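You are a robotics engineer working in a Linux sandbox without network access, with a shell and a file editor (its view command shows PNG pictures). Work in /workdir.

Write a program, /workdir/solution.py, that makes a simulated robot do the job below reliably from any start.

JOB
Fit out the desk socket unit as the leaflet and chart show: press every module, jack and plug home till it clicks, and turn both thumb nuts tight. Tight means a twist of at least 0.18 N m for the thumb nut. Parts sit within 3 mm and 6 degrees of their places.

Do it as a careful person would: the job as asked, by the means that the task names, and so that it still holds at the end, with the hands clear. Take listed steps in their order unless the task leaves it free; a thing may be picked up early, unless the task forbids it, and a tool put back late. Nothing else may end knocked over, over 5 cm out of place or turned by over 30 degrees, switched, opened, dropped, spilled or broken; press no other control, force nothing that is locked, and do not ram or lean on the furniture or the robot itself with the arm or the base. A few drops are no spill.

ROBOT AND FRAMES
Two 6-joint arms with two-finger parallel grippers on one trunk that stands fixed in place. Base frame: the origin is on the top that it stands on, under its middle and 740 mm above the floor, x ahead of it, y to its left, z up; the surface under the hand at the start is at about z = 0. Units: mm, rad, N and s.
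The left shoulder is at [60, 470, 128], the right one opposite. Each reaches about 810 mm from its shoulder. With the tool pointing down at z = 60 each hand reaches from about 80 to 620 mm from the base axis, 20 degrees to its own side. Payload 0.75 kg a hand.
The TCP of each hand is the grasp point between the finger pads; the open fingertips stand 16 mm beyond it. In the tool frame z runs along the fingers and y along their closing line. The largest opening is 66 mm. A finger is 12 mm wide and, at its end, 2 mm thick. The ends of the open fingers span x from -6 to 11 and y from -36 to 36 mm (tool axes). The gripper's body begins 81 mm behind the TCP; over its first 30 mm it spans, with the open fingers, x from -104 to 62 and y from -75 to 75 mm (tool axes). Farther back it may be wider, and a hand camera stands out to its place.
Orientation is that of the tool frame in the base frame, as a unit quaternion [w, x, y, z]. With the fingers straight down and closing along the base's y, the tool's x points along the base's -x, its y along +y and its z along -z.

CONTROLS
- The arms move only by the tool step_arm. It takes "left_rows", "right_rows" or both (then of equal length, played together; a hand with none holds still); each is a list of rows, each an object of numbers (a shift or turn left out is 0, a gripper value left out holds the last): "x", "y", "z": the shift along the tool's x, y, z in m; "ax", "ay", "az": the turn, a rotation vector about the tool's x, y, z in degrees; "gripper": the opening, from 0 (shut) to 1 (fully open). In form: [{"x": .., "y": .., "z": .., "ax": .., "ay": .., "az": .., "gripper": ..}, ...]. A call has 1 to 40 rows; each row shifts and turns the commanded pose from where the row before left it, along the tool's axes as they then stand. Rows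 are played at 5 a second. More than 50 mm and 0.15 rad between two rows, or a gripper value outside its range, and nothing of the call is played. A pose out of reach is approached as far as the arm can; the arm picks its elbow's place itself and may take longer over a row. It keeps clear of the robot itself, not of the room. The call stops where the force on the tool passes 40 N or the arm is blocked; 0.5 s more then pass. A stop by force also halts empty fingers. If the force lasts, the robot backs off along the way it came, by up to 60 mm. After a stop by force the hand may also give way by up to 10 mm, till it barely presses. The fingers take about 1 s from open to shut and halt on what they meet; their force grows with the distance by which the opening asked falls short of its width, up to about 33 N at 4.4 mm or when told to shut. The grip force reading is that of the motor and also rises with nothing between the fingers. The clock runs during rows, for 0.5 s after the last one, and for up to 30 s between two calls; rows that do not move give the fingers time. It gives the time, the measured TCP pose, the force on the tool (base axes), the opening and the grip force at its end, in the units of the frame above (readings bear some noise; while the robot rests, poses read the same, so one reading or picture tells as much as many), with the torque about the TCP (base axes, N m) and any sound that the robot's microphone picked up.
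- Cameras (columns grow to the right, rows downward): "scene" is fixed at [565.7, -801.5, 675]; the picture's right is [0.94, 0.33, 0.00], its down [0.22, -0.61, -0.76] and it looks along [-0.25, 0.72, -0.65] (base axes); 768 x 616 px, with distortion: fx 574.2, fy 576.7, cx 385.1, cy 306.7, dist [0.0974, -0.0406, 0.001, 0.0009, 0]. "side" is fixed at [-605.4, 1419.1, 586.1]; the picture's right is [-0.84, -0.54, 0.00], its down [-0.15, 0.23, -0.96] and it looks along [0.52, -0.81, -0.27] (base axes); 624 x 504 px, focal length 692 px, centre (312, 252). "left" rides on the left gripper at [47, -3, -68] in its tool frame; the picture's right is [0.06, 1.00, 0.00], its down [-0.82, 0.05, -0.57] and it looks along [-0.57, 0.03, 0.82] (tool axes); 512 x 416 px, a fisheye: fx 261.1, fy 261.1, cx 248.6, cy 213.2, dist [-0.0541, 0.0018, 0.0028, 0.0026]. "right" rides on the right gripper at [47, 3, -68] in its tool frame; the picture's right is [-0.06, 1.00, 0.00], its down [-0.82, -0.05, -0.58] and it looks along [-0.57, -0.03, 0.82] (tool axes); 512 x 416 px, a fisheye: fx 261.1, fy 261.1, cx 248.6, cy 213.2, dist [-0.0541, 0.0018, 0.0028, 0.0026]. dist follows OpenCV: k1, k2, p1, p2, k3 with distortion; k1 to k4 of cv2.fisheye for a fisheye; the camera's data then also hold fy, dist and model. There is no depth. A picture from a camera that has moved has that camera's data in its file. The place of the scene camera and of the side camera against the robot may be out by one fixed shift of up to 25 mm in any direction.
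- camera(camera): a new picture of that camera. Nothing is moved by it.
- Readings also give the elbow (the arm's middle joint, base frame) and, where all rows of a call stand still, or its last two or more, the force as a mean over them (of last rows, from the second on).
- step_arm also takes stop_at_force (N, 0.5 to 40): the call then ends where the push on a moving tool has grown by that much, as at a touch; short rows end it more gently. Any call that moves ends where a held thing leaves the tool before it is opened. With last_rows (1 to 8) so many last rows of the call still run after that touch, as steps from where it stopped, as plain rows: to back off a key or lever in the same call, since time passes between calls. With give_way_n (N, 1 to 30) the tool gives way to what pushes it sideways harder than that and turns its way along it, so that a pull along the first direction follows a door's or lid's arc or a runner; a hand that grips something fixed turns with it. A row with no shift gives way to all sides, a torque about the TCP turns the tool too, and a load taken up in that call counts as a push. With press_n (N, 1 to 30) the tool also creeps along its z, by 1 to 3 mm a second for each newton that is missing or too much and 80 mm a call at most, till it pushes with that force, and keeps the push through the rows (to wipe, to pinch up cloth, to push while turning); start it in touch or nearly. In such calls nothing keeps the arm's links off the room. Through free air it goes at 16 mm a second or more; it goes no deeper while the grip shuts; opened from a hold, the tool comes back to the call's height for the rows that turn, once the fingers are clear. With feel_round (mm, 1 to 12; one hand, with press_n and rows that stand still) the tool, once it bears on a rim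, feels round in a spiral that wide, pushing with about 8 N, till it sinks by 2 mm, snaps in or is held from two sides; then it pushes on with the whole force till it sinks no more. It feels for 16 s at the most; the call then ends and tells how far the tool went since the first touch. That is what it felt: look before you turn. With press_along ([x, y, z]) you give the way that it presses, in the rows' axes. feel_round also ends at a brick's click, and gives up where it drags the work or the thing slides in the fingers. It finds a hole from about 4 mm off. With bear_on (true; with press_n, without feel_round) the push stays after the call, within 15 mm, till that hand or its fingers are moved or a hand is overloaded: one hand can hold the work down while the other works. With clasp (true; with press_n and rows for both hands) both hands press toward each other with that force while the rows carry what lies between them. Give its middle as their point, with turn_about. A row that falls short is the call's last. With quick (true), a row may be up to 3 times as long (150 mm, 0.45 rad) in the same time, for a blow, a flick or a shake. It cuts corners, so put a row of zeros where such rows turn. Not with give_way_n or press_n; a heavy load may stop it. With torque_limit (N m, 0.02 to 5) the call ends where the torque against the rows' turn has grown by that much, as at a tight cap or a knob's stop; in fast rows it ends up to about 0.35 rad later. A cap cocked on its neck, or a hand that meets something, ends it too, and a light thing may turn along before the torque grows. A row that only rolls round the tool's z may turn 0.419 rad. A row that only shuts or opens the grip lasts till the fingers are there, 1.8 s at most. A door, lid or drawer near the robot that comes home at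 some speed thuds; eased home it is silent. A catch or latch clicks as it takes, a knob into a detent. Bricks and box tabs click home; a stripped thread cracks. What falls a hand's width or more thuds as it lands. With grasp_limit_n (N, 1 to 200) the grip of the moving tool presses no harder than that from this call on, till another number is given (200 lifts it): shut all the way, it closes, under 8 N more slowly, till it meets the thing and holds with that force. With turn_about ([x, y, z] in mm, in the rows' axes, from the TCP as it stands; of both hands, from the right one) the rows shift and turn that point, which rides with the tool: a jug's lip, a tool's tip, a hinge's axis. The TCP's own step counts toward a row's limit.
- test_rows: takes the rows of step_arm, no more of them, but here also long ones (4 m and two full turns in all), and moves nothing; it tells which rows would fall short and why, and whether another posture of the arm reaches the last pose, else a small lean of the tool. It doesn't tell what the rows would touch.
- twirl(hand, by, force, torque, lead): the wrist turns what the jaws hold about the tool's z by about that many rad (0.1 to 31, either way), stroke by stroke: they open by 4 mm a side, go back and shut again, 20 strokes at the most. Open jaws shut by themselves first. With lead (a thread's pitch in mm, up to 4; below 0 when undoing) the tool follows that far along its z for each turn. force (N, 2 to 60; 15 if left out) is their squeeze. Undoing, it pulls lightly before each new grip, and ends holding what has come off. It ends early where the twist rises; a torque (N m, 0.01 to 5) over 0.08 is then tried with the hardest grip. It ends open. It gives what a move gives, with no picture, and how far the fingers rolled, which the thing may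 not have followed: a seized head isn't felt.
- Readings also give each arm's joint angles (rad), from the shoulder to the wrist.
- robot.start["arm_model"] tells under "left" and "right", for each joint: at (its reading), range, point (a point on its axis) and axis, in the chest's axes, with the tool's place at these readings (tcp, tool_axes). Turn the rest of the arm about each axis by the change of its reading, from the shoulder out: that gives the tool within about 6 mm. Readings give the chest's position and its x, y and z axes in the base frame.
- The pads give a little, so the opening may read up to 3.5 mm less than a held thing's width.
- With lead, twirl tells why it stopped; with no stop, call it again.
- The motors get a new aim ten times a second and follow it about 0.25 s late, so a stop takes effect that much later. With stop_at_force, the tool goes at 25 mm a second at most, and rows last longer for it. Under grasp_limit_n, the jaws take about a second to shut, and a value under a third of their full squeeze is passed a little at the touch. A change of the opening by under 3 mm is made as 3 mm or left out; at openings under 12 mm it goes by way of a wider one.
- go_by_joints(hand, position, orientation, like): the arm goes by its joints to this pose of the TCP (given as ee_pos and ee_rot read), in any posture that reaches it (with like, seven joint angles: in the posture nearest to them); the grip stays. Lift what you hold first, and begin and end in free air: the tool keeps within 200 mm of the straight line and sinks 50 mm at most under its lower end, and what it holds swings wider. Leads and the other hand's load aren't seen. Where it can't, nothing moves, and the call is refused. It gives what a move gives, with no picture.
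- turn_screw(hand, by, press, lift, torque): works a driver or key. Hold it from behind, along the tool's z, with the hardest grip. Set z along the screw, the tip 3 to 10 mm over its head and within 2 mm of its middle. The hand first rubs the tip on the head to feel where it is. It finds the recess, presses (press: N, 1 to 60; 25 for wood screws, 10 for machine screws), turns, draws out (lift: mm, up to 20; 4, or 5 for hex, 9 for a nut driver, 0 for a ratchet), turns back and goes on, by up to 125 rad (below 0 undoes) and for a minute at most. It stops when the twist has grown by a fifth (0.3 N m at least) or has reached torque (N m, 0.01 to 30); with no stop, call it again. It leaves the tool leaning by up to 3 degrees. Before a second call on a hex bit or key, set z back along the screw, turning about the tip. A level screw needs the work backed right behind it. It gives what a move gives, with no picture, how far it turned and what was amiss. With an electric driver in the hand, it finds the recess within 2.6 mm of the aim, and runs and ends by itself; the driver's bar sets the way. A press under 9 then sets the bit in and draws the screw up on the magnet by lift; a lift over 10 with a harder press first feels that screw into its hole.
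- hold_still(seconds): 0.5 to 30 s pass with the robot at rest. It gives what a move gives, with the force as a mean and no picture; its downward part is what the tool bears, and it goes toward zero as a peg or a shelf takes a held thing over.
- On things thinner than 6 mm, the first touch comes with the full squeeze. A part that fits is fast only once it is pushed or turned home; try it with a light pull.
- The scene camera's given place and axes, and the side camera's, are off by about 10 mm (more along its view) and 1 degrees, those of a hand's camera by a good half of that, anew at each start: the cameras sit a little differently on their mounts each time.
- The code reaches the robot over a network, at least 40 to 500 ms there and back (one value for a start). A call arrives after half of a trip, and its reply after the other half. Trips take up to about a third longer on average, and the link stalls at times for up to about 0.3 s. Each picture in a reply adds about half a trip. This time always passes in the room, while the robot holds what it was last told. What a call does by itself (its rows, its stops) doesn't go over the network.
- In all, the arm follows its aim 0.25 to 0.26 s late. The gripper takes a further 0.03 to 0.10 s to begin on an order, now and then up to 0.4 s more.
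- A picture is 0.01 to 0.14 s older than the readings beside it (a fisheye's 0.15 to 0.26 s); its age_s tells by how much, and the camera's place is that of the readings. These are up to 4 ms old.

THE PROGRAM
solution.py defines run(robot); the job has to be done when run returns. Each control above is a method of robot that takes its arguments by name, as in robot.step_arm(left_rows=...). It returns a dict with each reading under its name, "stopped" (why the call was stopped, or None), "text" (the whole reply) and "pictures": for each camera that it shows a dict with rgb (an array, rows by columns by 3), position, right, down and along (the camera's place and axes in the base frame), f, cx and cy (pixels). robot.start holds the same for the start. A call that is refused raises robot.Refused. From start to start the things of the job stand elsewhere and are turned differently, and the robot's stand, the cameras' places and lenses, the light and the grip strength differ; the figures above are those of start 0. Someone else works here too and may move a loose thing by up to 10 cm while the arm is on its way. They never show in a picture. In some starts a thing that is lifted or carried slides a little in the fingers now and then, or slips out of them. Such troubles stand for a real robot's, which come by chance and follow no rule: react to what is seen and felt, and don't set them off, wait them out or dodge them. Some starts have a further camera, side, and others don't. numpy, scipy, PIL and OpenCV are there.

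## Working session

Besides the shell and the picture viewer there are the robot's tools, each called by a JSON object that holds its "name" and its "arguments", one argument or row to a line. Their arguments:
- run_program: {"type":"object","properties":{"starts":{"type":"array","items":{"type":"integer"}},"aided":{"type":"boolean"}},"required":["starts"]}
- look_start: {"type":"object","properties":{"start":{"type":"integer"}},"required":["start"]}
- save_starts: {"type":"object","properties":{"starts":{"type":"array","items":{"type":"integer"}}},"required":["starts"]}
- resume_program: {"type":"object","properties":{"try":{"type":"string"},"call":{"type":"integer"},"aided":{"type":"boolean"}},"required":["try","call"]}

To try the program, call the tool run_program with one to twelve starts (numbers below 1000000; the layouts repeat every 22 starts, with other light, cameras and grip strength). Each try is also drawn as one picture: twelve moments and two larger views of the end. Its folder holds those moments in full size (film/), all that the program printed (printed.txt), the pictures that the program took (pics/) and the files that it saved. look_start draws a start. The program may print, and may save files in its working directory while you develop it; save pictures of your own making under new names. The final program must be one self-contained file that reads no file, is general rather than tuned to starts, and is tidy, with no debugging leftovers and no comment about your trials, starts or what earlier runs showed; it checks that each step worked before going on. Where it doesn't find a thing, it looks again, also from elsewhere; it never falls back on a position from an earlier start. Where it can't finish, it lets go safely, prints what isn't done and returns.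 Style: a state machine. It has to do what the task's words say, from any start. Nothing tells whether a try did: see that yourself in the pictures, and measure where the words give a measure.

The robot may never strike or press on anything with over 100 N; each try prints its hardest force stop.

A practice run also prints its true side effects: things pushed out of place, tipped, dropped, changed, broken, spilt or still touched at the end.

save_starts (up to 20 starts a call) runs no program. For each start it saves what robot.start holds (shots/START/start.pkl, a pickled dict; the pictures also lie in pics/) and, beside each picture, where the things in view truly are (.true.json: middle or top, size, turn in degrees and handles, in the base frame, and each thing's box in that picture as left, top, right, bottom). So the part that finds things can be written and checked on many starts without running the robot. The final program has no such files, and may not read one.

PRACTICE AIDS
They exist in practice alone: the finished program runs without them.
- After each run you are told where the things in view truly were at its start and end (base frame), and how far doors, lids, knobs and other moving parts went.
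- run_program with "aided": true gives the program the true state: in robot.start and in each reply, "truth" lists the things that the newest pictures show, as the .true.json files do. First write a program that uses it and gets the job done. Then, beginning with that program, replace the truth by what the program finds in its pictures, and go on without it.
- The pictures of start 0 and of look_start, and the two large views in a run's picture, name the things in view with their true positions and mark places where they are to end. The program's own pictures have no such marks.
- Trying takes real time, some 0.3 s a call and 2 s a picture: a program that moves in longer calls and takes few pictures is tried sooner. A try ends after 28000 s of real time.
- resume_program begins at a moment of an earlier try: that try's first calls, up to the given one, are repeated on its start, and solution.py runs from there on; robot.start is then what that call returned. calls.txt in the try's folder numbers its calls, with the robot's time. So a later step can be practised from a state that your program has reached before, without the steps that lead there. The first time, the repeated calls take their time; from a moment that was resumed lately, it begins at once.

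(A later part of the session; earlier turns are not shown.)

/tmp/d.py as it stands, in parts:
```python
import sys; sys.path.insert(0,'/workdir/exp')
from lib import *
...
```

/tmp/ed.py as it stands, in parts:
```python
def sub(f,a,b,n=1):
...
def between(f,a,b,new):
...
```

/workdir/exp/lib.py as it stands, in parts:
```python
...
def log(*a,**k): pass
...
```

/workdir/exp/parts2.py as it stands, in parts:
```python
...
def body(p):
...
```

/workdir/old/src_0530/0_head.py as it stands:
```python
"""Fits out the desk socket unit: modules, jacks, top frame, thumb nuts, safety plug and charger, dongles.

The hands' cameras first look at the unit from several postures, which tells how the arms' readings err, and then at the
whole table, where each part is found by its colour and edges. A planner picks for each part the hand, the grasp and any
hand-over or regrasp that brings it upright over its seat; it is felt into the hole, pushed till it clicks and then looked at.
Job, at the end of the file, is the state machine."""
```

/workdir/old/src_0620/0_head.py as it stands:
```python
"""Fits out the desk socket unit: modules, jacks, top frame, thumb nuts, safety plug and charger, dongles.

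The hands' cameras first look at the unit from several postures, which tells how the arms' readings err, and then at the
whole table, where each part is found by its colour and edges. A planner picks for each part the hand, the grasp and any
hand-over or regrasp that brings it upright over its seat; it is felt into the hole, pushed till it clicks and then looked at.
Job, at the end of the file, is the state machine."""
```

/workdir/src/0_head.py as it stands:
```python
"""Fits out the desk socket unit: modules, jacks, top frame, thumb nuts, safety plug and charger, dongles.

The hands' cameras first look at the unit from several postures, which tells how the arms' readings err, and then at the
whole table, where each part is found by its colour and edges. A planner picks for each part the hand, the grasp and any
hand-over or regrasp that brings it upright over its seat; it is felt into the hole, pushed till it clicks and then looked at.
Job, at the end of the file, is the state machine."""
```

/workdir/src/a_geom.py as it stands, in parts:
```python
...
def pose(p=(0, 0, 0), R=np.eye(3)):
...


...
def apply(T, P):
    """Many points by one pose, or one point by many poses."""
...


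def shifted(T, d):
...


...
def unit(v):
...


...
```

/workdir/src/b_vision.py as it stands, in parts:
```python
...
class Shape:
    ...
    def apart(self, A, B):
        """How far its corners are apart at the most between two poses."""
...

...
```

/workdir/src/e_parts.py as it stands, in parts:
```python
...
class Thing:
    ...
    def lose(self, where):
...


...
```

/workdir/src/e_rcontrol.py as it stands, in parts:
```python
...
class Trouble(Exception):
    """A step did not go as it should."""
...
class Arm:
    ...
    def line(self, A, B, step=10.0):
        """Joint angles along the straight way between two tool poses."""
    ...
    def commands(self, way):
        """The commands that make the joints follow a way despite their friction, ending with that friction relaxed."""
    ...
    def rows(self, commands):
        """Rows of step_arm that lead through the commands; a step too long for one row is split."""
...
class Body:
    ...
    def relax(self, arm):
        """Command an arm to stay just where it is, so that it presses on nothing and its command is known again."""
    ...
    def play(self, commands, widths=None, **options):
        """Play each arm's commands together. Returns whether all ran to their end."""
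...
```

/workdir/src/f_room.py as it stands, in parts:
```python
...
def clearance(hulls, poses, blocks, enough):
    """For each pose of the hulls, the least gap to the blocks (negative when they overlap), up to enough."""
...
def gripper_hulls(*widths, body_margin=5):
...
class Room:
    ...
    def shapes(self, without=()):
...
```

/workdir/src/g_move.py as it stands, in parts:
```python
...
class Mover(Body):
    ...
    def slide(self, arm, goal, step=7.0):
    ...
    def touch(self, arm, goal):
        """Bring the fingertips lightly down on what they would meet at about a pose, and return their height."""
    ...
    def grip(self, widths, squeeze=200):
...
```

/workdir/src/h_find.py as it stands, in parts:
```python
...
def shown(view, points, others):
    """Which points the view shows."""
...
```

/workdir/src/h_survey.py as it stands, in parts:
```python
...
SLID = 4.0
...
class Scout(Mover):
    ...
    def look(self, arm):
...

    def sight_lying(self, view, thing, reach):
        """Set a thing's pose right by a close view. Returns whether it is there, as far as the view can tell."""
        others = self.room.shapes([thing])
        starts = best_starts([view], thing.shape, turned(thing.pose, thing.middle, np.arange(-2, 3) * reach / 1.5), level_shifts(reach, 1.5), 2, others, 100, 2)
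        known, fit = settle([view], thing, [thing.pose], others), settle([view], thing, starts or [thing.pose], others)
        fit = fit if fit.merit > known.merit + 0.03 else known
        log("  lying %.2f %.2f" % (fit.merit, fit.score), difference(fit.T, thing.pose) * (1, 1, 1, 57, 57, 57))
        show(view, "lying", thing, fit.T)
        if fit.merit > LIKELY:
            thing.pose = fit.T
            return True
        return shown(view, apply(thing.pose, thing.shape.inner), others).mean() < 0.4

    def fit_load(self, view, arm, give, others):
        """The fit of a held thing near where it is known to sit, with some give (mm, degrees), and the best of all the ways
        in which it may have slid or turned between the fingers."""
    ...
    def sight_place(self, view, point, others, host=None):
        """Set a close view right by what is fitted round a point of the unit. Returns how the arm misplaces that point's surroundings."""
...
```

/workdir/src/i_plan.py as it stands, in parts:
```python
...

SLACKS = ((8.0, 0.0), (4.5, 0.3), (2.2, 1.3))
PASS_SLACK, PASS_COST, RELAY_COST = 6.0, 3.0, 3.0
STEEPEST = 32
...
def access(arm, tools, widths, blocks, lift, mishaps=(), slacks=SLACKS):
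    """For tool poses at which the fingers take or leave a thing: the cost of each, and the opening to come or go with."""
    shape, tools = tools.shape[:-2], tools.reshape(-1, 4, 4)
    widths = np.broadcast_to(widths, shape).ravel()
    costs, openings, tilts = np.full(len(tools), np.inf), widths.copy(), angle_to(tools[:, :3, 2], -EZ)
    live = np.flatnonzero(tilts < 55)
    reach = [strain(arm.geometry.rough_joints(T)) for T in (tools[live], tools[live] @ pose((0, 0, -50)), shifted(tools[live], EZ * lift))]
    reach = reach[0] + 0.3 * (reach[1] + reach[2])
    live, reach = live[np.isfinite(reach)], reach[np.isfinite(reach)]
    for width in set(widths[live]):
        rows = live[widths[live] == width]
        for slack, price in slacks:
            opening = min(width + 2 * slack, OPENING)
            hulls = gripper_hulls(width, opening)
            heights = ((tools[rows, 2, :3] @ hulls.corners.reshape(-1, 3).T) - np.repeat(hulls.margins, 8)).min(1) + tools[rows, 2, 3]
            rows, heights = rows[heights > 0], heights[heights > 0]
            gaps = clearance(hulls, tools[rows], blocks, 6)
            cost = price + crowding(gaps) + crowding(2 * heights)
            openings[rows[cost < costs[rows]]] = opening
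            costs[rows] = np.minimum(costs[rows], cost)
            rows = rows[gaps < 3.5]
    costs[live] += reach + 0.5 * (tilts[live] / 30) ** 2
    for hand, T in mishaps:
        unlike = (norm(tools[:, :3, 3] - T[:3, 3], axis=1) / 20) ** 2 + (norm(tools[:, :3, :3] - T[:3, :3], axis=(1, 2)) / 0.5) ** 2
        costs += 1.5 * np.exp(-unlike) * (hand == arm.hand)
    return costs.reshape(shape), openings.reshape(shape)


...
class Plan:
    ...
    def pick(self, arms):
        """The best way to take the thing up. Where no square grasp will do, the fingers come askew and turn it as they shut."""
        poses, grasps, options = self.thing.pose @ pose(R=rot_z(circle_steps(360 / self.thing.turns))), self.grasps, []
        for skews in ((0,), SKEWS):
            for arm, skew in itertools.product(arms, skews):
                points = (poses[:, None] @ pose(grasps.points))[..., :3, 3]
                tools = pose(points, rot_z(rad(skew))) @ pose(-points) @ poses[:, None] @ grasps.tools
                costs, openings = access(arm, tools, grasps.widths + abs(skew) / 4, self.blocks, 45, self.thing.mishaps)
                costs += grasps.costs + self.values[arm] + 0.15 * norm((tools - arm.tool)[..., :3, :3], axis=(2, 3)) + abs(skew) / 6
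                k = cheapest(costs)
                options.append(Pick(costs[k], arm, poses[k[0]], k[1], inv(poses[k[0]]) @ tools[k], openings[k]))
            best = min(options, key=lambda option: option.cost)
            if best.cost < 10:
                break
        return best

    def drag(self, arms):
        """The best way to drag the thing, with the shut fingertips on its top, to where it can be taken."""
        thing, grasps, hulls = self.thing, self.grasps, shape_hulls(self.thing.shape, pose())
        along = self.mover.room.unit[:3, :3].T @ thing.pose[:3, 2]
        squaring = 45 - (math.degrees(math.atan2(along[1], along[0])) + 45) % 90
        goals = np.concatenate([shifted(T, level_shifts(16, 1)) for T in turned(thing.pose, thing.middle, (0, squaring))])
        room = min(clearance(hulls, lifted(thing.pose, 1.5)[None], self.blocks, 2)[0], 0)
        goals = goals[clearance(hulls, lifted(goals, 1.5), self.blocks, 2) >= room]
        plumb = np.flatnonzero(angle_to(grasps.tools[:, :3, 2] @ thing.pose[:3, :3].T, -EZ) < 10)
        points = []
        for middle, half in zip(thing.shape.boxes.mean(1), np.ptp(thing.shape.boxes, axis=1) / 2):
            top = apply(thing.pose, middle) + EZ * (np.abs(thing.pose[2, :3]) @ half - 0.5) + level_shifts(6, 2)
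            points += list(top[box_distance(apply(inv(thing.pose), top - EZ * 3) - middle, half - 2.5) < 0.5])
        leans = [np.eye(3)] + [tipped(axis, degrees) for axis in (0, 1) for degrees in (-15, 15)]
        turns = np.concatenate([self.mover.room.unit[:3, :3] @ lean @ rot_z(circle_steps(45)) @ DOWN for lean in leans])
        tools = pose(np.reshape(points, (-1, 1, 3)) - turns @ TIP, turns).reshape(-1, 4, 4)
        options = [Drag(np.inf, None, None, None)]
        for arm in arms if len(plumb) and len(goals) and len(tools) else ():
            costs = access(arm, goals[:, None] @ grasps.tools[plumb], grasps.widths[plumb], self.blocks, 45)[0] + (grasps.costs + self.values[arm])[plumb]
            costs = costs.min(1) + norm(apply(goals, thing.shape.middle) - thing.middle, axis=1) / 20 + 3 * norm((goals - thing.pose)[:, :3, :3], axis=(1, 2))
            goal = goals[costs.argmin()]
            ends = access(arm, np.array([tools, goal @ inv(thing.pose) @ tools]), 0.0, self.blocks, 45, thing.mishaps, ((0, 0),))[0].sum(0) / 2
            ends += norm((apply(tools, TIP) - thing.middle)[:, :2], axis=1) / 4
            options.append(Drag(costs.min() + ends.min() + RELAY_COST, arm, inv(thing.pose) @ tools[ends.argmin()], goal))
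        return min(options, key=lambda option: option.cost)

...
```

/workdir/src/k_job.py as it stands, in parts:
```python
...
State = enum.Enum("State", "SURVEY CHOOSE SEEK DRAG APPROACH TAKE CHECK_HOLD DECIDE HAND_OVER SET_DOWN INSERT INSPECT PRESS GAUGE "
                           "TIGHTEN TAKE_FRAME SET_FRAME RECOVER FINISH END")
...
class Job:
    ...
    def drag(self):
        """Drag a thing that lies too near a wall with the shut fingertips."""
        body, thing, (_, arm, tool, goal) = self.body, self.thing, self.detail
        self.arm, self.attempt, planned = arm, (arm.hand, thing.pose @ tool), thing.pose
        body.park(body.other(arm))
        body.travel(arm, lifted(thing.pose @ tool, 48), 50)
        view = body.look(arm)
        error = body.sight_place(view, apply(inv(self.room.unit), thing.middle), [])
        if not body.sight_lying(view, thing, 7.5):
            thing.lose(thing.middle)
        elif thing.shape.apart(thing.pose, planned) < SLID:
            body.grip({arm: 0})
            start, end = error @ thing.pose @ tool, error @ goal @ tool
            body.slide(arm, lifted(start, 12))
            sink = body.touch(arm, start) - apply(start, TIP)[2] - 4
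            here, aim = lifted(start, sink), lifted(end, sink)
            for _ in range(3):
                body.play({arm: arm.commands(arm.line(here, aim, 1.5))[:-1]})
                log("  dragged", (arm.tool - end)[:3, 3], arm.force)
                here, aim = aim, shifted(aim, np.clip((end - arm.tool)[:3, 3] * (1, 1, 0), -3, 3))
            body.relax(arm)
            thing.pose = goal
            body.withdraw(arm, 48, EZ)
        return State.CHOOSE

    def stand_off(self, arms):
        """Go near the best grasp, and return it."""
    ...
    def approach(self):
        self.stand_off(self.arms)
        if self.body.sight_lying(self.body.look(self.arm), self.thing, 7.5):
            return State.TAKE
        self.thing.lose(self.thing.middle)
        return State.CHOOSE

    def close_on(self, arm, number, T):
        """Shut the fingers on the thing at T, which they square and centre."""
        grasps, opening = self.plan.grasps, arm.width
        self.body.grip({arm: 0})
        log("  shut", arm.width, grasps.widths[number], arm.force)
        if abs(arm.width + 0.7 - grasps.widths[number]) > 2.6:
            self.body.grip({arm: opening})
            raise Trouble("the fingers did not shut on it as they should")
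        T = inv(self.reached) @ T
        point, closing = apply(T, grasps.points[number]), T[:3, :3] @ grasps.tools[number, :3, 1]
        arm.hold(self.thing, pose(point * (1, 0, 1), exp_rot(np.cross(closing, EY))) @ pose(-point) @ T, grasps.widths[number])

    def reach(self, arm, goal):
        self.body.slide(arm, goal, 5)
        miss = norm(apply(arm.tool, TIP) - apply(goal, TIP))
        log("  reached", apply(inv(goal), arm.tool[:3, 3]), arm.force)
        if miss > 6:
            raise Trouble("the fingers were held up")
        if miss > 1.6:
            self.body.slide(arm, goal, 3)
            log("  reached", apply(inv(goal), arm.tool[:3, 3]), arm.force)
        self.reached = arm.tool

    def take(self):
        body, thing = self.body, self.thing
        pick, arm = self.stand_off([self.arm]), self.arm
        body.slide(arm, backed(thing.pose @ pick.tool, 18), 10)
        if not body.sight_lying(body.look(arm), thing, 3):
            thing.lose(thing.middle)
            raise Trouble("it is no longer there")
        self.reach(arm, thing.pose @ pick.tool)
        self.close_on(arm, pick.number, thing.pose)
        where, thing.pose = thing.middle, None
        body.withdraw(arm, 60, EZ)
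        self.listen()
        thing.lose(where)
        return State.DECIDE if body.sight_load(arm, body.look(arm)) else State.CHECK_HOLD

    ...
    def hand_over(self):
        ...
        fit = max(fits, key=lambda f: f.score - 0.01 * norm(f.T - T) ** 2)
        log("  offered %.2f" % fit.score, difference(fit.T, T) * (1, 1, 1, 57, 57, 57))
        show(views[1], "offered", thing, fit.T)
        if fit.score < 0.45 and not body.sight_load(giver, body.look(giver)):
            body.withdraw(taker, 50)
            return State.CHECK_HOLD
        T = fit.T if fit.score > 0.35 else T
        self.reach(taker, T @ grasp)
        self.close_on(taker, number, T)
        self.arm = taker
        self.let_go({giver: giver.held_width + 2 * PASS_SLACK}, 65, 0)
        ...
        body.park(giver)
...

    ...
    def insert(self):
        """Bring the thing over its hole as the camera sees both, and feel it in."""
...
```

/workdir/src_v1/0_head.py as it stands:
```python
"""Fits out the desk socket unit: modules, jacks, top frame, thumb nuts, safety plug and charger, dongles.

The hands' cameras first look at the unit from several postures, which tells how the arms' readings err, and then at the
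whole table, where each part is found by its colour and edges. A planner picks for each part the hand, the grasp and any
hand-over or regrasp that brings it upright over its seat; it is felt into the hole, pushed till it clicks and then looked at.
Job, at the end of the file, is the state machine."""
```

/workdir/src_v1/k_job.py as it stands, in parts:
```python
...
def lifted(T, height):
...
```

{"name": "run_program", "arguments": {
  "starts": [1,5],
  "aided": true
}}

```text
start 1: the program ran to its end; ended at 1003 s after 374 calls; force stops 0; side effects: none; picture: runs/033_start1/film.png
truly, at the start (base frame, mm): top frame middle [445.0, -15.0, 17.0], turned -90.0 degrees; switch module middle [256.0, -467.0, 24.0], turned -109.0 degrees; socket module middle [293.0, 339.0, 21.0], turned 134.0 degrees; socket module middle [353.0, -508.0, 21.0], turned -53.0 degrees; charging module middle [428.0, 439.0, 21.0], turned 77.0 degrees; jack carrier middle [276.0, -346.0, 21.0], turned -108.0 degrees; jack carrier middle [327.0, 461.0, 21.0], turned 166.0 degrees; blank module middle [423.0, 232.0, 21.0], turned -6.0 degrees; network jack middle [178.0, 63.0, 9.0], turned 136.0 degrees; video jack middle [277.0, -36.0, 9.0], turned 76.0 degrees; network jack middle [273.0, 150.0, 9.0], turned 83.0 degrees; audio jack middle [118.0, 223.0, 9.0], turned -25.0 degrees; memory stick middle [235.0, 5.0, 40.0], turned -90.0 degrees; receiver dongle middle [347.0, -101.0, 8.0], turned 92.0 degrees; video dongle middle [235.0, -95.0, 50.0], turned -90.0 degrees; phone charger middle [432.0, -380.0, 12.0], turned 113.0 degrees
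truly, at the end (base frame, mm): top frame middle [445.0, -15.0, 17.0], turned -90.0 degrees; switch module middle [256.0, -467.0, 24.0], turned -109.0 degrees; socket module middle [293.0, 339.0, 21.0], turned 134.0 degrees; socket module middle [353.0, -508.0, 21.0], turned -53.0 degrees; charging module middle [428.0, 439.0, 21.0], turned 77.0 degrees; jack carrier middle [276.0, -346.0, 21.0], turned -108.0 degrees; jack carrier middle [327.0, 461.0, 21.0], turned 166.0 degrees; blank module middle [423.0, 232.0, 21.0], turned -6.0 degrees; network jack middle [178.0, 63.0, 9.0], turned 136.0 degrees; video jack middle [277.0, -36.0, 9.0], turned 76.0 degrees; network jack middle [273.0, 150.0, 9.0], turned 83.0 degrees; audio jack middle [118.0, 223.0, 9.0], turned -25.0 degrees; memory stick middle [235.0, 5.0, 40.0], turned -90.0 degrees; receiver dongle middle [341.0, -111.0, 8.0], turned 92.0 degrees; video dongle middle [235.0, -95.0, 50.0], turned -90.0 degrees; phone charger middle [432.0, -380.0, 12.0], turned 113.0 degrees
stopped by dev

start 5: the program ran to its end; ended at 802 s after 360 calls; force stops 0; side effects: none; picture: runs/033_start5/film.png
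truly, at the start (base frame, mm): top frame middle [395.0, 35.0, 17.0], turned -90.0 degrees; switch module middle [107.0, -59.0, 24.0], turned -38.0 degrees; socket module middle [13.0, 163.0, 21.0], turned 82.0 degrees; socket module middle [409.0, -355.0, 21.0], turned -34.0 degrees; charging module middle [395.0, 394.0, 21.0], turned 170.0 degrees; jack carrier middle [119.0, -283.0, 21.0], turned 68.0 degrees; jack carrier middle [293.0, 310.0, 21.0], turned -118.0 degrees; blank module middle [388.0, 300.0, 21.0], turned 1.0 degrees; network jack middle [442.0, 82.0, 9.0], turned 88.0 degrees; video jack middle [52.0, 67.0, 9.0], turned 55.0 degrees; network jack middle [120.0, 168.0, 9.0], turned 24.0 degrees; audio jack middle [286.0, 78.0, 13.0], turned -178.0 degrees; memory stick middle [185.0, 55.0, 40.0], turned -90.0 degrees; receiver dongle middle [159.0, 338.0, 4.0], turned 138.0 degrees; video dongle middle [185.0, -45.0, 50.0], turned -90.0 degrees; phone charger middle [344.0, -300.0, 12.0], turned -179.0 degrees
truly, at the end (base frame, mm): top frame middle [395.0, 35.0, 17.0], turned -90.0 degrees; switch module middle [107.0, -59.0, 24.0], turned -38.0 degrees; socket module middle [295.0, 131.0, 29.0], turned -90.0 degrees; socket module middle [409.0, -355.0, 21.0], turned -34.0 degrees; charging module middle [395.0, 394.0, 21.0], turned 170.0 degrees; jack carrier middle [119.0, -283.0, 21.0], turned 68.0 degrees; jack carrier middle [293.0, 310.0, 21.0], turned -118.0 degrees; blank module middle [388.0, 300.0, 21.0], turned 1.0 degrees; network jack middle [442.0, 82.0, 9.0], turned 88.0 degrees; video jack middle [52.0, 67.0, 9.0], turned 55.0 degrees; network jack middle [120.0, 168.0, 9.0], turned 24.0 degrees; audio jack middle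 [234.0, -270.0, 9.0], turned -45.0 degrees; memory stick middle [185.0, 55.0, 40.0], turned -90.0 degrees; receiver dongle middle [159.0, 338.0, 4.0], turned 138.0 degrees; video dongle middle [185.0, -45.0, 50.0], turned -90.0 degrees; phone charger middle [344.0, -300.0, 12.0], turned -179.0 degrees
stopped by dev
```

```bash
cd /workdir; grep -h LAB runs/033_start*/log.txt | cut -d' ' -f1,4-; n=$(grep LAB runs/033_start5/log.txt | tail -1 | cut -d' ' -f1); W=150 ./lg 033_start5 $n 2000 'APPROACH|CHOOSE|DECIDE|TAKE |place 0|host 0| cal |touch |LAB' | head -60
```

```text
72   LAB 0 0 0 0.0 [2.8 -3.8 -32.5] [1.4 -1.9 -0.3]
77   LAB 0 12 0 11.9 [3.8 -2.3 -26.1] [1.1 -2.0 1.2]
83   LAB 0 18 0 18.0 [3.7 -3.1 -17.0] [-0.1 -0.3 0.2]
88   LAB 0 24 0 23.9 [2.4 -2.6 -11.7] [1.0 -1.3 0.3]
94   LAB 0 30 0 29.7 [2.5 -2.5 -5.5] [-0.5 0.1 2.2]
99   LAB 0 36 0 35.9 [2.2 -2.7 1.2] [0.5 0.3 0.3]
108   LAB 45 12 0 12.0 [2.6 -2.8 -17.6] [0.7 -1.5 0.5]
116   LAB 45 22 0 21.9 [1.3 -2.8 -13.5] [1.4 -1.5 0.5]
125   LAB 0 0 14 0.0 [13.2 -2.2 -8.8] [0.8 -1.2 -0.7]
133   LAB 0 0 -14 0.0 [-10.9 -1.1 -28.4] [0.3 -1.3 -0.6]
72   LAB 0 0 0 0.0 [1.0 -2.0 -20.1] [-0.8 0.8 -0.9]
80   LAB 0 12 0 12.1 [-0.8 -2.0 -19.1] [-0.2 0.1 0.2]
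87   LAB 0 18 0 18.0 [2.6 -3.9 -17.1] [-0.5 1.0 -0.6]
92   LAB 0 24 0 23.9 [2.1 -1.3 -14.7] [-0.9 0.6 0.1]
100   LAB 0 30 0 30.1 [2.1 -1.5 -7.2] [-0.5 0.5 -0.2]
108   LAB 0 36 0 36.0 [1.6 -1.9 0.6] [0.0 0.7 -0.9]
116   LAB 45 12 0 12.1 [0.8 -4.4 -18.7] [-0.7 1.2 -1.1]
123   LAB 45 22 0 22.0 [0.3 -1.4 -14.0] [0.2 -0.1 -1.2]
131   LAB 0 0 14 0.0 [15.5 -1.0 0.6] [0.4 -0.9 -0.8]
139   LAB 0 0 -14 0.0 [-12.5 -2.9 -19.3] [0.9 0.6 -1.2]
141   drag 20.0 for inf
141   DRAG green jack
143   lying 0.79 0.58 [-0.5 -0.0 0.1 -0.1 -0.1 -0.8]
149   dragged [-7.7 -5.5 1.4] [-5.8 3.5 6.7]
150   dragged [-6.9 -5.4 1.5] [-2.4 -4.4 6.5]
151   dragged [-6.3 -4.5 1.7] [-2.7 -4.4 7.5]
153   drag 19.5 for 16.6
153   pick 16.6 left site 10.0 15.6 open 20.0 tilt 6 skew 0 [300.6 83.8 12.6]
155   lying 0.83 0.67 [-5.3 -5.5 0.1 -0.2 0.1 -1.0]
155   TROUBLE no way to take it
155   RECOVER green jack
157   drag 21.3 for inf
157   DRAG green jack
159   lying 0.81 0.63 [-0.5 0.2 0.0 -0.1 0.1 0.0]
166   dragged [-5.0 -4.1 1.4] [0.0 -2.1 6.2]
167   dragged [-4.9 -4.1 1.4] [-0.4 -3.6 4.4]
168   dragged [-1.8 -0.1 1.7] [0.1 -5.1 5.3]
170   drag 21.0 for 18.1
170   pick 18.1 left site 10.0 15.6 open 20.0 tilt 6 skew 0 [300.5 82.2 12.6]
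172   lying 0.81 0.55 [-1.4 -2.4 0.0 -0.3 -0.0 -1.2]
172   TROUBLE no way to take it
172   RECOVER green jack
174   drag 19.3 for inf
174   DRAG green jack
176   lying 0.87 0.78 [-0.5 -0.1 0.1 -0.3 -0.0 0.4]
182   dragged [-2.0 -3.4 3.4] [0.1 -1.7 9.8]
183   dragged [-1.8 -1.6 3.5] [0.5 -3.5 2.2]
184   dragged [-1.6 -1.2 3.5] [1.8 -6.4 7.8]
186   drag 19.1 for 15.9
186   pick 15.9 left site 10.0 15.6 open 20.0 tilt 5 skew 0 [301.4 82.8 12.6]
188   lying 0.86 0.74 [-1.8 -2.5 0.1 -0.2 -0.0 -0.1]
188   TROUBLE no way to take it
188   RECOVER green jack
190   drag 20.3 for inf
190   DRAG green jack
192   lying 0.86 0.74 [-0.5 -0.3 0.0 -0.1 0.0 -0.1]
198   dragged [-1.5 -2.3 3.4] [-1.3 -1.0 8.5]
199   dragged [-1.7 -1.8 3.4] [-0.9 -0.9 6.8]
200   dragged [-1.4 -1.1 3.3] [-1.2 -2.6 10.5]
202   drag 20.2 for 17.0
202   pick 17.0 left site 10.0 15.6 open 20.0 tilt 5 skew 0 [301.6 82.3 12.6]
204   lying 0.83 0.68 [-1.7 -2.0 0.0 -0.1 -0.0 -0.0]
204   TROUBLE no way to take it
204   RECOVER green jack
206   drag 19.9 for inf
206   DRAG green jack
208   lying 0.86 0.75 [-0.5 -0.2 0.1 -0.2 -0.0 0.1]
214   dragged [-0.2 -2.9 3.3] [0.9 -2.1 10.2]
215   dragged [-0.2 -1.1 3.2] [2.6 -4.5 2.7]
216   dragged [-0.1 -1.1 3.2] [0.3 -1.6 12.5]
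218   drag 19.8 for 16.6
218   pick 16.6 left site 10.0 15.6 open 20.0 tilt 5 skew 0 [300.9 82.3 12.7]
220   lying 0.84 0.70 [-1.2 -2.1 0.1 -0.1 -0.0 -1.1]
220   TROUBLE no way to take it
220   RECOVER green jack
222   drag 19.6 for inf
222   DRAG green jack
224   lying 0.87 0.77 [-0.4 -0.2 0.0 -0.1 -0.0 0.3]
230   dragged [-0.8 -3.2 3.5] [-0.6 1.1 7.8]
231   dragged [-0.7 -0.0 3.4] [1.8 -4.1 1.9]
```

```bash
cd /workdir && grep -E "unit|seek" runs/033_start1/log.txt | head -8 | cut -c1-200; n=$(grep LAB runs/033_start1/log.txt | tail -1 | cut -d' ' -f1); W=150 ./lg 033_start1 $n 2000 'APPROACH|CHOOSE|DECIDE|TAKE |place 0|host 0| cal |touch |LAB' | head -60
```

```text
64 152 25 unit [346.9 -14.2 0.0] ((safety plug, 0.65), (receiver, 0.54))
64 152 37 seek 30 ((safety plug, 0.78, [357.0 -238.0 14.0]), (receiver, 0.65, [350.0 -100.0 8.0]))
64 152 38 seek 30 ((receiver, 0.68, [350.0 -100.0 9.0]))
157 416 52 seek 0 ((receiver, 0.00, None))
159 420 52 seek 1 ((receiver, 0.00, None))
161 426 56 seek 2 ((receiver, 0.64, [349.0 -107.0 8.0]))
161 426 56 seek 2 ((receiver, 0.64, [349.0 -107.0 8.0]))
230 607 80 seek 0 ((receiver, 0.00, None))
135   drag 18.0 for inf
135   DRAG receiver
138   lying 0.66 0.60 [-0.2 0.6 -0.1 0.0 -0.0 -2.3]
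147   dragged [-1.5 2.4 0.4] [2.5 4.8 2.8]
148   dragged [-1.3 2.1 0.3] [-0.5 2.5 6.7]
149   dragged [-1.1 1.7 0.5] [-0.2 3.6 6.3]
151   drag 17.0 for 14.0
151   pick 14.0 right site 1.8 11.5 open 15.9 tilt 0 skew 0 [349.0 -110.4 8.5]
153   lying 0.58 0.56 [-0.9 3.0 0.0 -0.0 -0.0 1.9]
153   TROUBLE no way to take it
153   RECOVER receiver
155   drag 17.0 for inf
155   DRAG receiver
157   lying 0.48 0.53 [-0.5 -1.0 -0.0 -0.0 -0.0 1.1]
157   SEEK receiver
157   seek 0 ((receiver, 0.00, None))
159   seek 1 ((receiver, 0.00, None))
161   seek 2 ((receiver, 0.64, [349.0 -107.0 8.0]))
161   seek 2 ((receiver, 0.64, [349.0 -107.0 8.0]))
161   drag 19.3 for inf
161   DRAG receiver
163   lying 0.69 0.60 [-0.5 0.0 -0.1 0.0 -0.0 -0.6]
169   dragged [0.1 3.2 0.8] [1.0 2.3 2.4]
170   dragged [-0.4 1.4 0.9] [3.5 4.7 3.4]
171   dragged [-0.3 1.1 0.8] [0.2 1.9 10.9]
173   drag 18.6 for 15.7
173   pick 15.7 right site 1.8 11.5 open 15.9 tilt 0 skew 0 [349.8 -110.3 7.7]
175   lying 0.59 0.64 [-0.7 1.9 0.0 0.0 -0.0 4.8]
175   TROUBLE no way to take it
175   RECOVER receiver
177   drag 18.0 for inf
177   DRAG receiver
179   lying 0.63 0.57 [-0.1 -0.5 -0.1 0.0 -0.0 -2.2]
185   dragged [0.1 1.8 1.4] [2.6 3.0 2.7]
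186   dragged [-0.9 0.3 1.2] [1.1 2.7 5.1]
187   dragged [-0.8 0.3 1.2] [-4.4 -4.2 6.7]
189   drag 17.4 for 14.5
189   pick 14.5 right site 1.8 11.5 open 15.9 tilt 0 skew 0 [349.0 -110.2 7.7]
191   lying 0.59 0.60 [0.5 3.0 -0.0 0.0 0.0 1.7]
191   TROUBLE no way to take it
191   RECOVER receiver
193   drag 21.0 for inf
193   DRAG receiver
195   lying 0.65 0.63 [-0.3 -1.0 -0.1 0.0 0.0 -1.4]
204   dragged [-2.5 2.5 1.3] [-4.0 -1.7 2.9]
205   dragged [-2.1 2.3 1.2] [-1.3 1.1 6.5]
206   dragged [-2.1 2.3 1.3] [-1.5 2.9 6.8]
208   drag 20.4 for 17.4
208   pick 17.4 right site 1.8 11.5 open 15.9 tilt 0 skew 0 [353.5 -109.7 7.7]
210   lying 0.57 0.56 [-1.6 2.2 0.0 0.0 0.1 3.7]
210   TROUBLE no way to take it
210   RECOVER receiver
212   drag 21.3 for inf
212   DRAG receiver
214   lying 0.67 0.63 [-0.4 -0.5 -0.1 -0.0 -0.0 -3.0]
220   dragged [2.6 2.6 1.3] [3.2 4.8 1.8]
221   dragged [-0.7 0.3 1.4] [3.8 3.8 2.5]
222   dragged [-0.8 0.1 1.3] [2.7 2.2 7.7]
224   drag 20.6 for 17.7
224   pick 17.7 right site 1.8 11.5 open 15.9 tilt 0 skew 0 [348.8 -110.5 7.7]
```

```bash
cd /workdir && cat > /tmp/e4.py <<'EOF'
import sys; sys.path.insert(0,'/workdir/exp')
from ed import *
sub('src/i_plan.py','SLACKS = ((8.0, 0.0), (4.5, 0.3), (2.2, 1.3))\n','''# The room on each side of a thing that the fingers need, by how much they open beyond it, and the cost.
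# Between close walls they wedge, and sink only as they shut.
SLACKS, WEDGING = ((8.0, 8.0, 0.0), (4.5, 4.5, 0.3), (2.2, 2.2, 1.3)), ((0.0, 3.3, 8.0),)
''')
sub('src/i_plan.py','''        for slack, price in slacks:
            opening = min(width + 2 * slack, OPENING)
            hulls = gripper_hulls(width, opening)
''','''        for needed, slack, price in slacks:
            hulls = gripper_hulls(width, min(width + 2 * needed, OPENING))
''')
sub('src/i_plan.py','openings[rows[cost < costs[rows]]] = opening','openings[rows[cost < costs[rows]]] = min(width + 2 * slack, OPENING)')
sub('src/i_plan.py','self.blocks, 45, thing.mishaps, ((0, 0),))','self.blocks, 45, thing.mishaps, ((0, 0, 0),))')
sub('src/i_plan.py','grasps.widths + abs(skew) / 4, self.blocks, 45, self.thing.mishaps)','grasps.widths + abs(skew) / 4, self.blocks, 45, self.thing.mishaps, SLACKS + WEDGING)')
sub('src/i_plan.py','''            costs = access(arm, goals[:, None] @ grasps.tools[plumb], grasps.widths[plumb], self.blocks, 45)[0] + (grasps.costs + self.values[arm])[plumb]
            costs = costs.min(1) + norm(''','''            costs = access(arm, goals[:, None] @ grasps.tools[plumb], grasps.widths[plumb], self.blocks, 45, thing.mishaps, SLACKS + WEDGING)[0]
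            costs = (costs + (grasps.costs + self.values[arm])[plumb]).min(1) + norm(''')
sub('src/h_survey.py','''    def sight_lying(self, view, thing, reach):
        """Set a thing's pose right by a close view. Returns whether it is there, as far as the view can tell."""
        others = self.room.shapes([thing])
''','''    def sight_lying(self, view, thing, reach):
        """Set a thing's pose right by a close view. Returns how the arm misplaces things there, if the unit is near enough to tell."""
        others, local = self.room.shapes([thing]), apply(inv(self.room.unit), thing.middle)
        error = self.sight_place(view, local, []) if norm(UNIT.points - local, axis=1).min() < 45 else pose()
''')
sub('src/h_survey.py','''            thing.pose = fit.T
            return True
        return shown(view, apply(thing.pose, thing.shape.inner), others).mean() < 0.4
''','''            thing.pose = fit.T
        elif shown(view, apply(thing.pose, thing.shape.inner), others).mean() > 0.4:
            thing.lose(thing.middle)
            raise Trouble("it is no longer there")
        return error
''')
between('src/k_job.py','        view = body.look(arm)\n        error = body.sight_place(view, apply(inv(self.room.unit), thing.middle), [])','            body.relax(arm)\n            thing.pose = goal','''        error = body.sight_lying(body.look(arm), thing, 7.5)
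        if thing.shape.apart(thing.pose, planned) < SLID:
            body.grip({arm: 0})
            start, end = error @ thing.pose @ tool, error @ goal @ tool
            body.slide(arm, lifted(start, 12))
            sink, way = body.touch(arm, start) - apply(start, TIP)[2] - 2.5, unit((end - arm.tool)[:3, 3] * (1, 1, 0))
            here, aim = lifted(arm.tool, -2.5), lifted(end, sink)
            for _ in range(7):
                body.play({arm: arm.commands(arm.line(here, aim, 1.5))[:-1]})
                miss = (end - arm.tool)[:3, 3] * (1, 1, 0) + 0.5 * way
                log("  dragged", (arm.tool - end)[:3, 3], arm.force)
                if norm(miss) < 0.8:
                    break
                here, aim = aim, shifted(aim, np.clip(miss, -2.5, 2.5))
''')
sub('src/k_job.py','''        if self.body.sight_lying(self.body.look(self.arm), self.thing, 7.5):
            return State.TAKE
        self.thing.lose(self.thing.middle)
        return State.CHOOSE
''','''        self.body.sight_lying(self.body.look(self.arm), self.thing, 7.5)
        return State.TAKE
''')
between('src/k_job.py','        if not body.sight_lying(body.look(arm), thing, 3):','        where, thing.pose = thing.middle, None','''        error = body.sight_lying(body.look(arm), thing, 3)
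        wedged = clearance(gripper_hulls(arm.width), (thing.pose @ pick.tool)[None], self.plan.blocks, 1)[0] < -0.5
        self.reach(arm, error @ thing.pose @ pick.tool, 14 if wedged else 6)
        if wedged:
            body.grip({arm: 0}, 7)
            body.relax(arm)
            self.reached = arm.tool
        self.close_on(arm, pick.number, error @ thing.pose, pick.opening)
''')
sub('src/k_job.py','''    def close_on(self, arm, number, T):
        """Shut the fingers on the thing at T, which they square and centre."""
        grasps, opening = self.plan.grasps, arm.width
''','''    def close_on(self, arm, number, T, opening):
        """Shut the fingers on the thing at T, which they square and centre, or else open them again."""
        grasps = self.plan.grasps
''')
sub('src/k_job.py','self.close_on(taker, number, T)','self.close_on(taker, number, T, opening)')
sub('src/k_job.py','def reach(self, arm, goal):','def reach(self, arm, goal, most=6):')
sub('src/k_job.py','        if miss > 6:\n','        if miss > most:\n')
sub('src/k_job.py','''        pick, arm = self.stand_off([self.arm]), self.arm
''','''        if self.plan.pick([self.arm]).cost > self.detail + 3:
            return State.CHOOSE
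        pick, arm = self.stand_off([self.arm]), self.arm
''')
sub('src/k_job.py','''        self.stand_off(self.arms)
''','''        self.detail = self.stand_off(self.arms).cost
''')
EOF
python /tmp/e4.py; python /tmp/d.py | tail -8; grep -n "def stand_off" -A22 src/k_job.py | cut -c1-150; ls runs/033_start1/st runs/033_start5/st | head -60 | tr '\n' ' '
```

```text
receiver pick inf left 8.0 8.0 drag 16.7 0.7s 4.0s
    right [  2. -10.   0.] -1.9999999999426927 tips [-1.    0.16  3.5 ] tilt 15
receiver pick 12.3 right 11.5 18.1 drag 15.5 0.5s 4.8s
    right [0. 0. 0.] 0.0 tips [ 1.   -0.02  3.5 ] tilt 0
green jack pick inf left 17.8 17.8 drag 19.2 1.1s 3.9s
    left [8. 7. 0.] 0.0 tips [0.17 0.63 6.84] tilt 0
green jack pick 15.6 right 15.6 22.2 drag 18.6 1.1s 4.3s
    right [0. 0. 0.] 0.0 tips [0.17 0.63 6.84] tilt 15
162:    def stand_off(self, arms):
163-        """Go near the best grasp, and return it."""
164-        pick = self.plan.pick(arms)
165-        if not np.isfinite(pick.cost):
166-            raise Trouble("no way to take it")
167-        self.arm, self.thing.pose, self.attempt = pick.arm, pick.pose, (pick.arm.hand, pick.pose @ pick.tool)
168-        goal = lifted(backed(pick.pose @ pick.tool, 25), 28)
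169-        log("  pick %.1f" % pick.cost, self.arm.hand, "site", self.plan.grasps.points[pick.number][2], self.plan.grasps.widths[pick.number], "open
170-        if np.abs(difference(goal, self.arm.tool) / (12, 12, 12, 0.2, 0.2, 0.2)).max() > 1 or abs(pick.opening - self.arm.width) > 2:
171-            self.body.park(self.body.other(self.arm))
172-            self.body.travel(self.arm, goal, pick.opening)
173-        return pick
174-
175-    def approach(self):
176-        self.detail = self.stand_off(self.arms).cost
177-        self.body.sight_lying(self.body.look(self.arm), self.thing, 7.5)
178-        return State.TAKE
179-
180-    def close_on(self, arm, number, T, opening):
181-        """Shut the fingers on the thing at T, which they square and centre, or else open them again."""
182-        grasps = self.plan.grasps
183-        self.body.grip({arm: 0})
184-        log("  shut", arm.width, grasps.widths[number], arm.force)
runs/033_start1/st: 151.pkl 153.pkl 155.pkl 157.pkl 161.pkl 173.pkl 175.pkl 177.pkl 189.pkl 191.pkl 193.pkl 208.pkl 210.pkl 212.pkl 224.pkl 228.pkl 230.pkl 234.pkl 236.pkl 240.pkl 253.pkl 255.pkl 257.pkl 269.pkl 271.pkl 273.pkl 275.pkl 283.pkl 285.pkl 289.pkl 305.pkl 307.pkl 309.pkl 326.pkl 328.pkl 330.pkl 347.pkl 349.pkl 351.pkl 366.pkl 372.pkl 374.pkl 64.pkl  runs/033_start5/st: 153.pkl 155.pkl 157.pkl 170.pkl 172.pkl 174.pkl 186.pkl 188.pkl 190.pkl 202.pkl 204.pkl 206.pkl 218.pkl 220.pkl 
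```

```bash
cd /workdir && wc -l src/*.py && cat build.py && cat solution.py
```

```text
     6 src/0_head.py
   108 src/a_geom.py
   405 src/b_vision.py
   153 src/c_arm.py
   221 src/d_things.py
   107 src/e_parts.py
   198 src/e_rcontrol.py
   118 src/f_room.py
   140 src/g_move.py
   248 src/h_find.py
   228 src/h_survey.py
   232 src/i_plan.py
   623 src/k_job.py
  2787 total
"""python build.py final|dev [resume] : writes solution.py"""
import sys,glob,re
mode=sys.argv[1]
if mode=='dev':
    extra=sys.argv[2] if len(sys.argv)>2 else ''
    open('solution.py','w').write("import sys; sys.path.insert(0,'/workdir/exp')\nimport dev\nfrom lib import *\ndef run(robot): dev.run(robot%s)\n"%(','+extra if extra else ''))
else:
    text=open('src/0_head.py').read()+''.join(open(f).read() for f in sorted(glob.glob('src/[a-y]_*.py')))
    text=''.join(l for l in text.splitlines(True) if not re.match(r'\s*(log|show)\(',l))
    compile(text,'solution.py','exec')
    open('solution.py','w').write(text); print(len(text.splitlines()),'lines')
import sys; sys.path.insert(0,'/workdir/exp')
import dev, lab_bay
from lib import *
def run(robot): dev.run(robot,hook=lab_bay.hook,stop=lambda job,state: job.body.robot.t>1000 or state is State.CHOOSE and any(t.home for t in job.room.things))
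```

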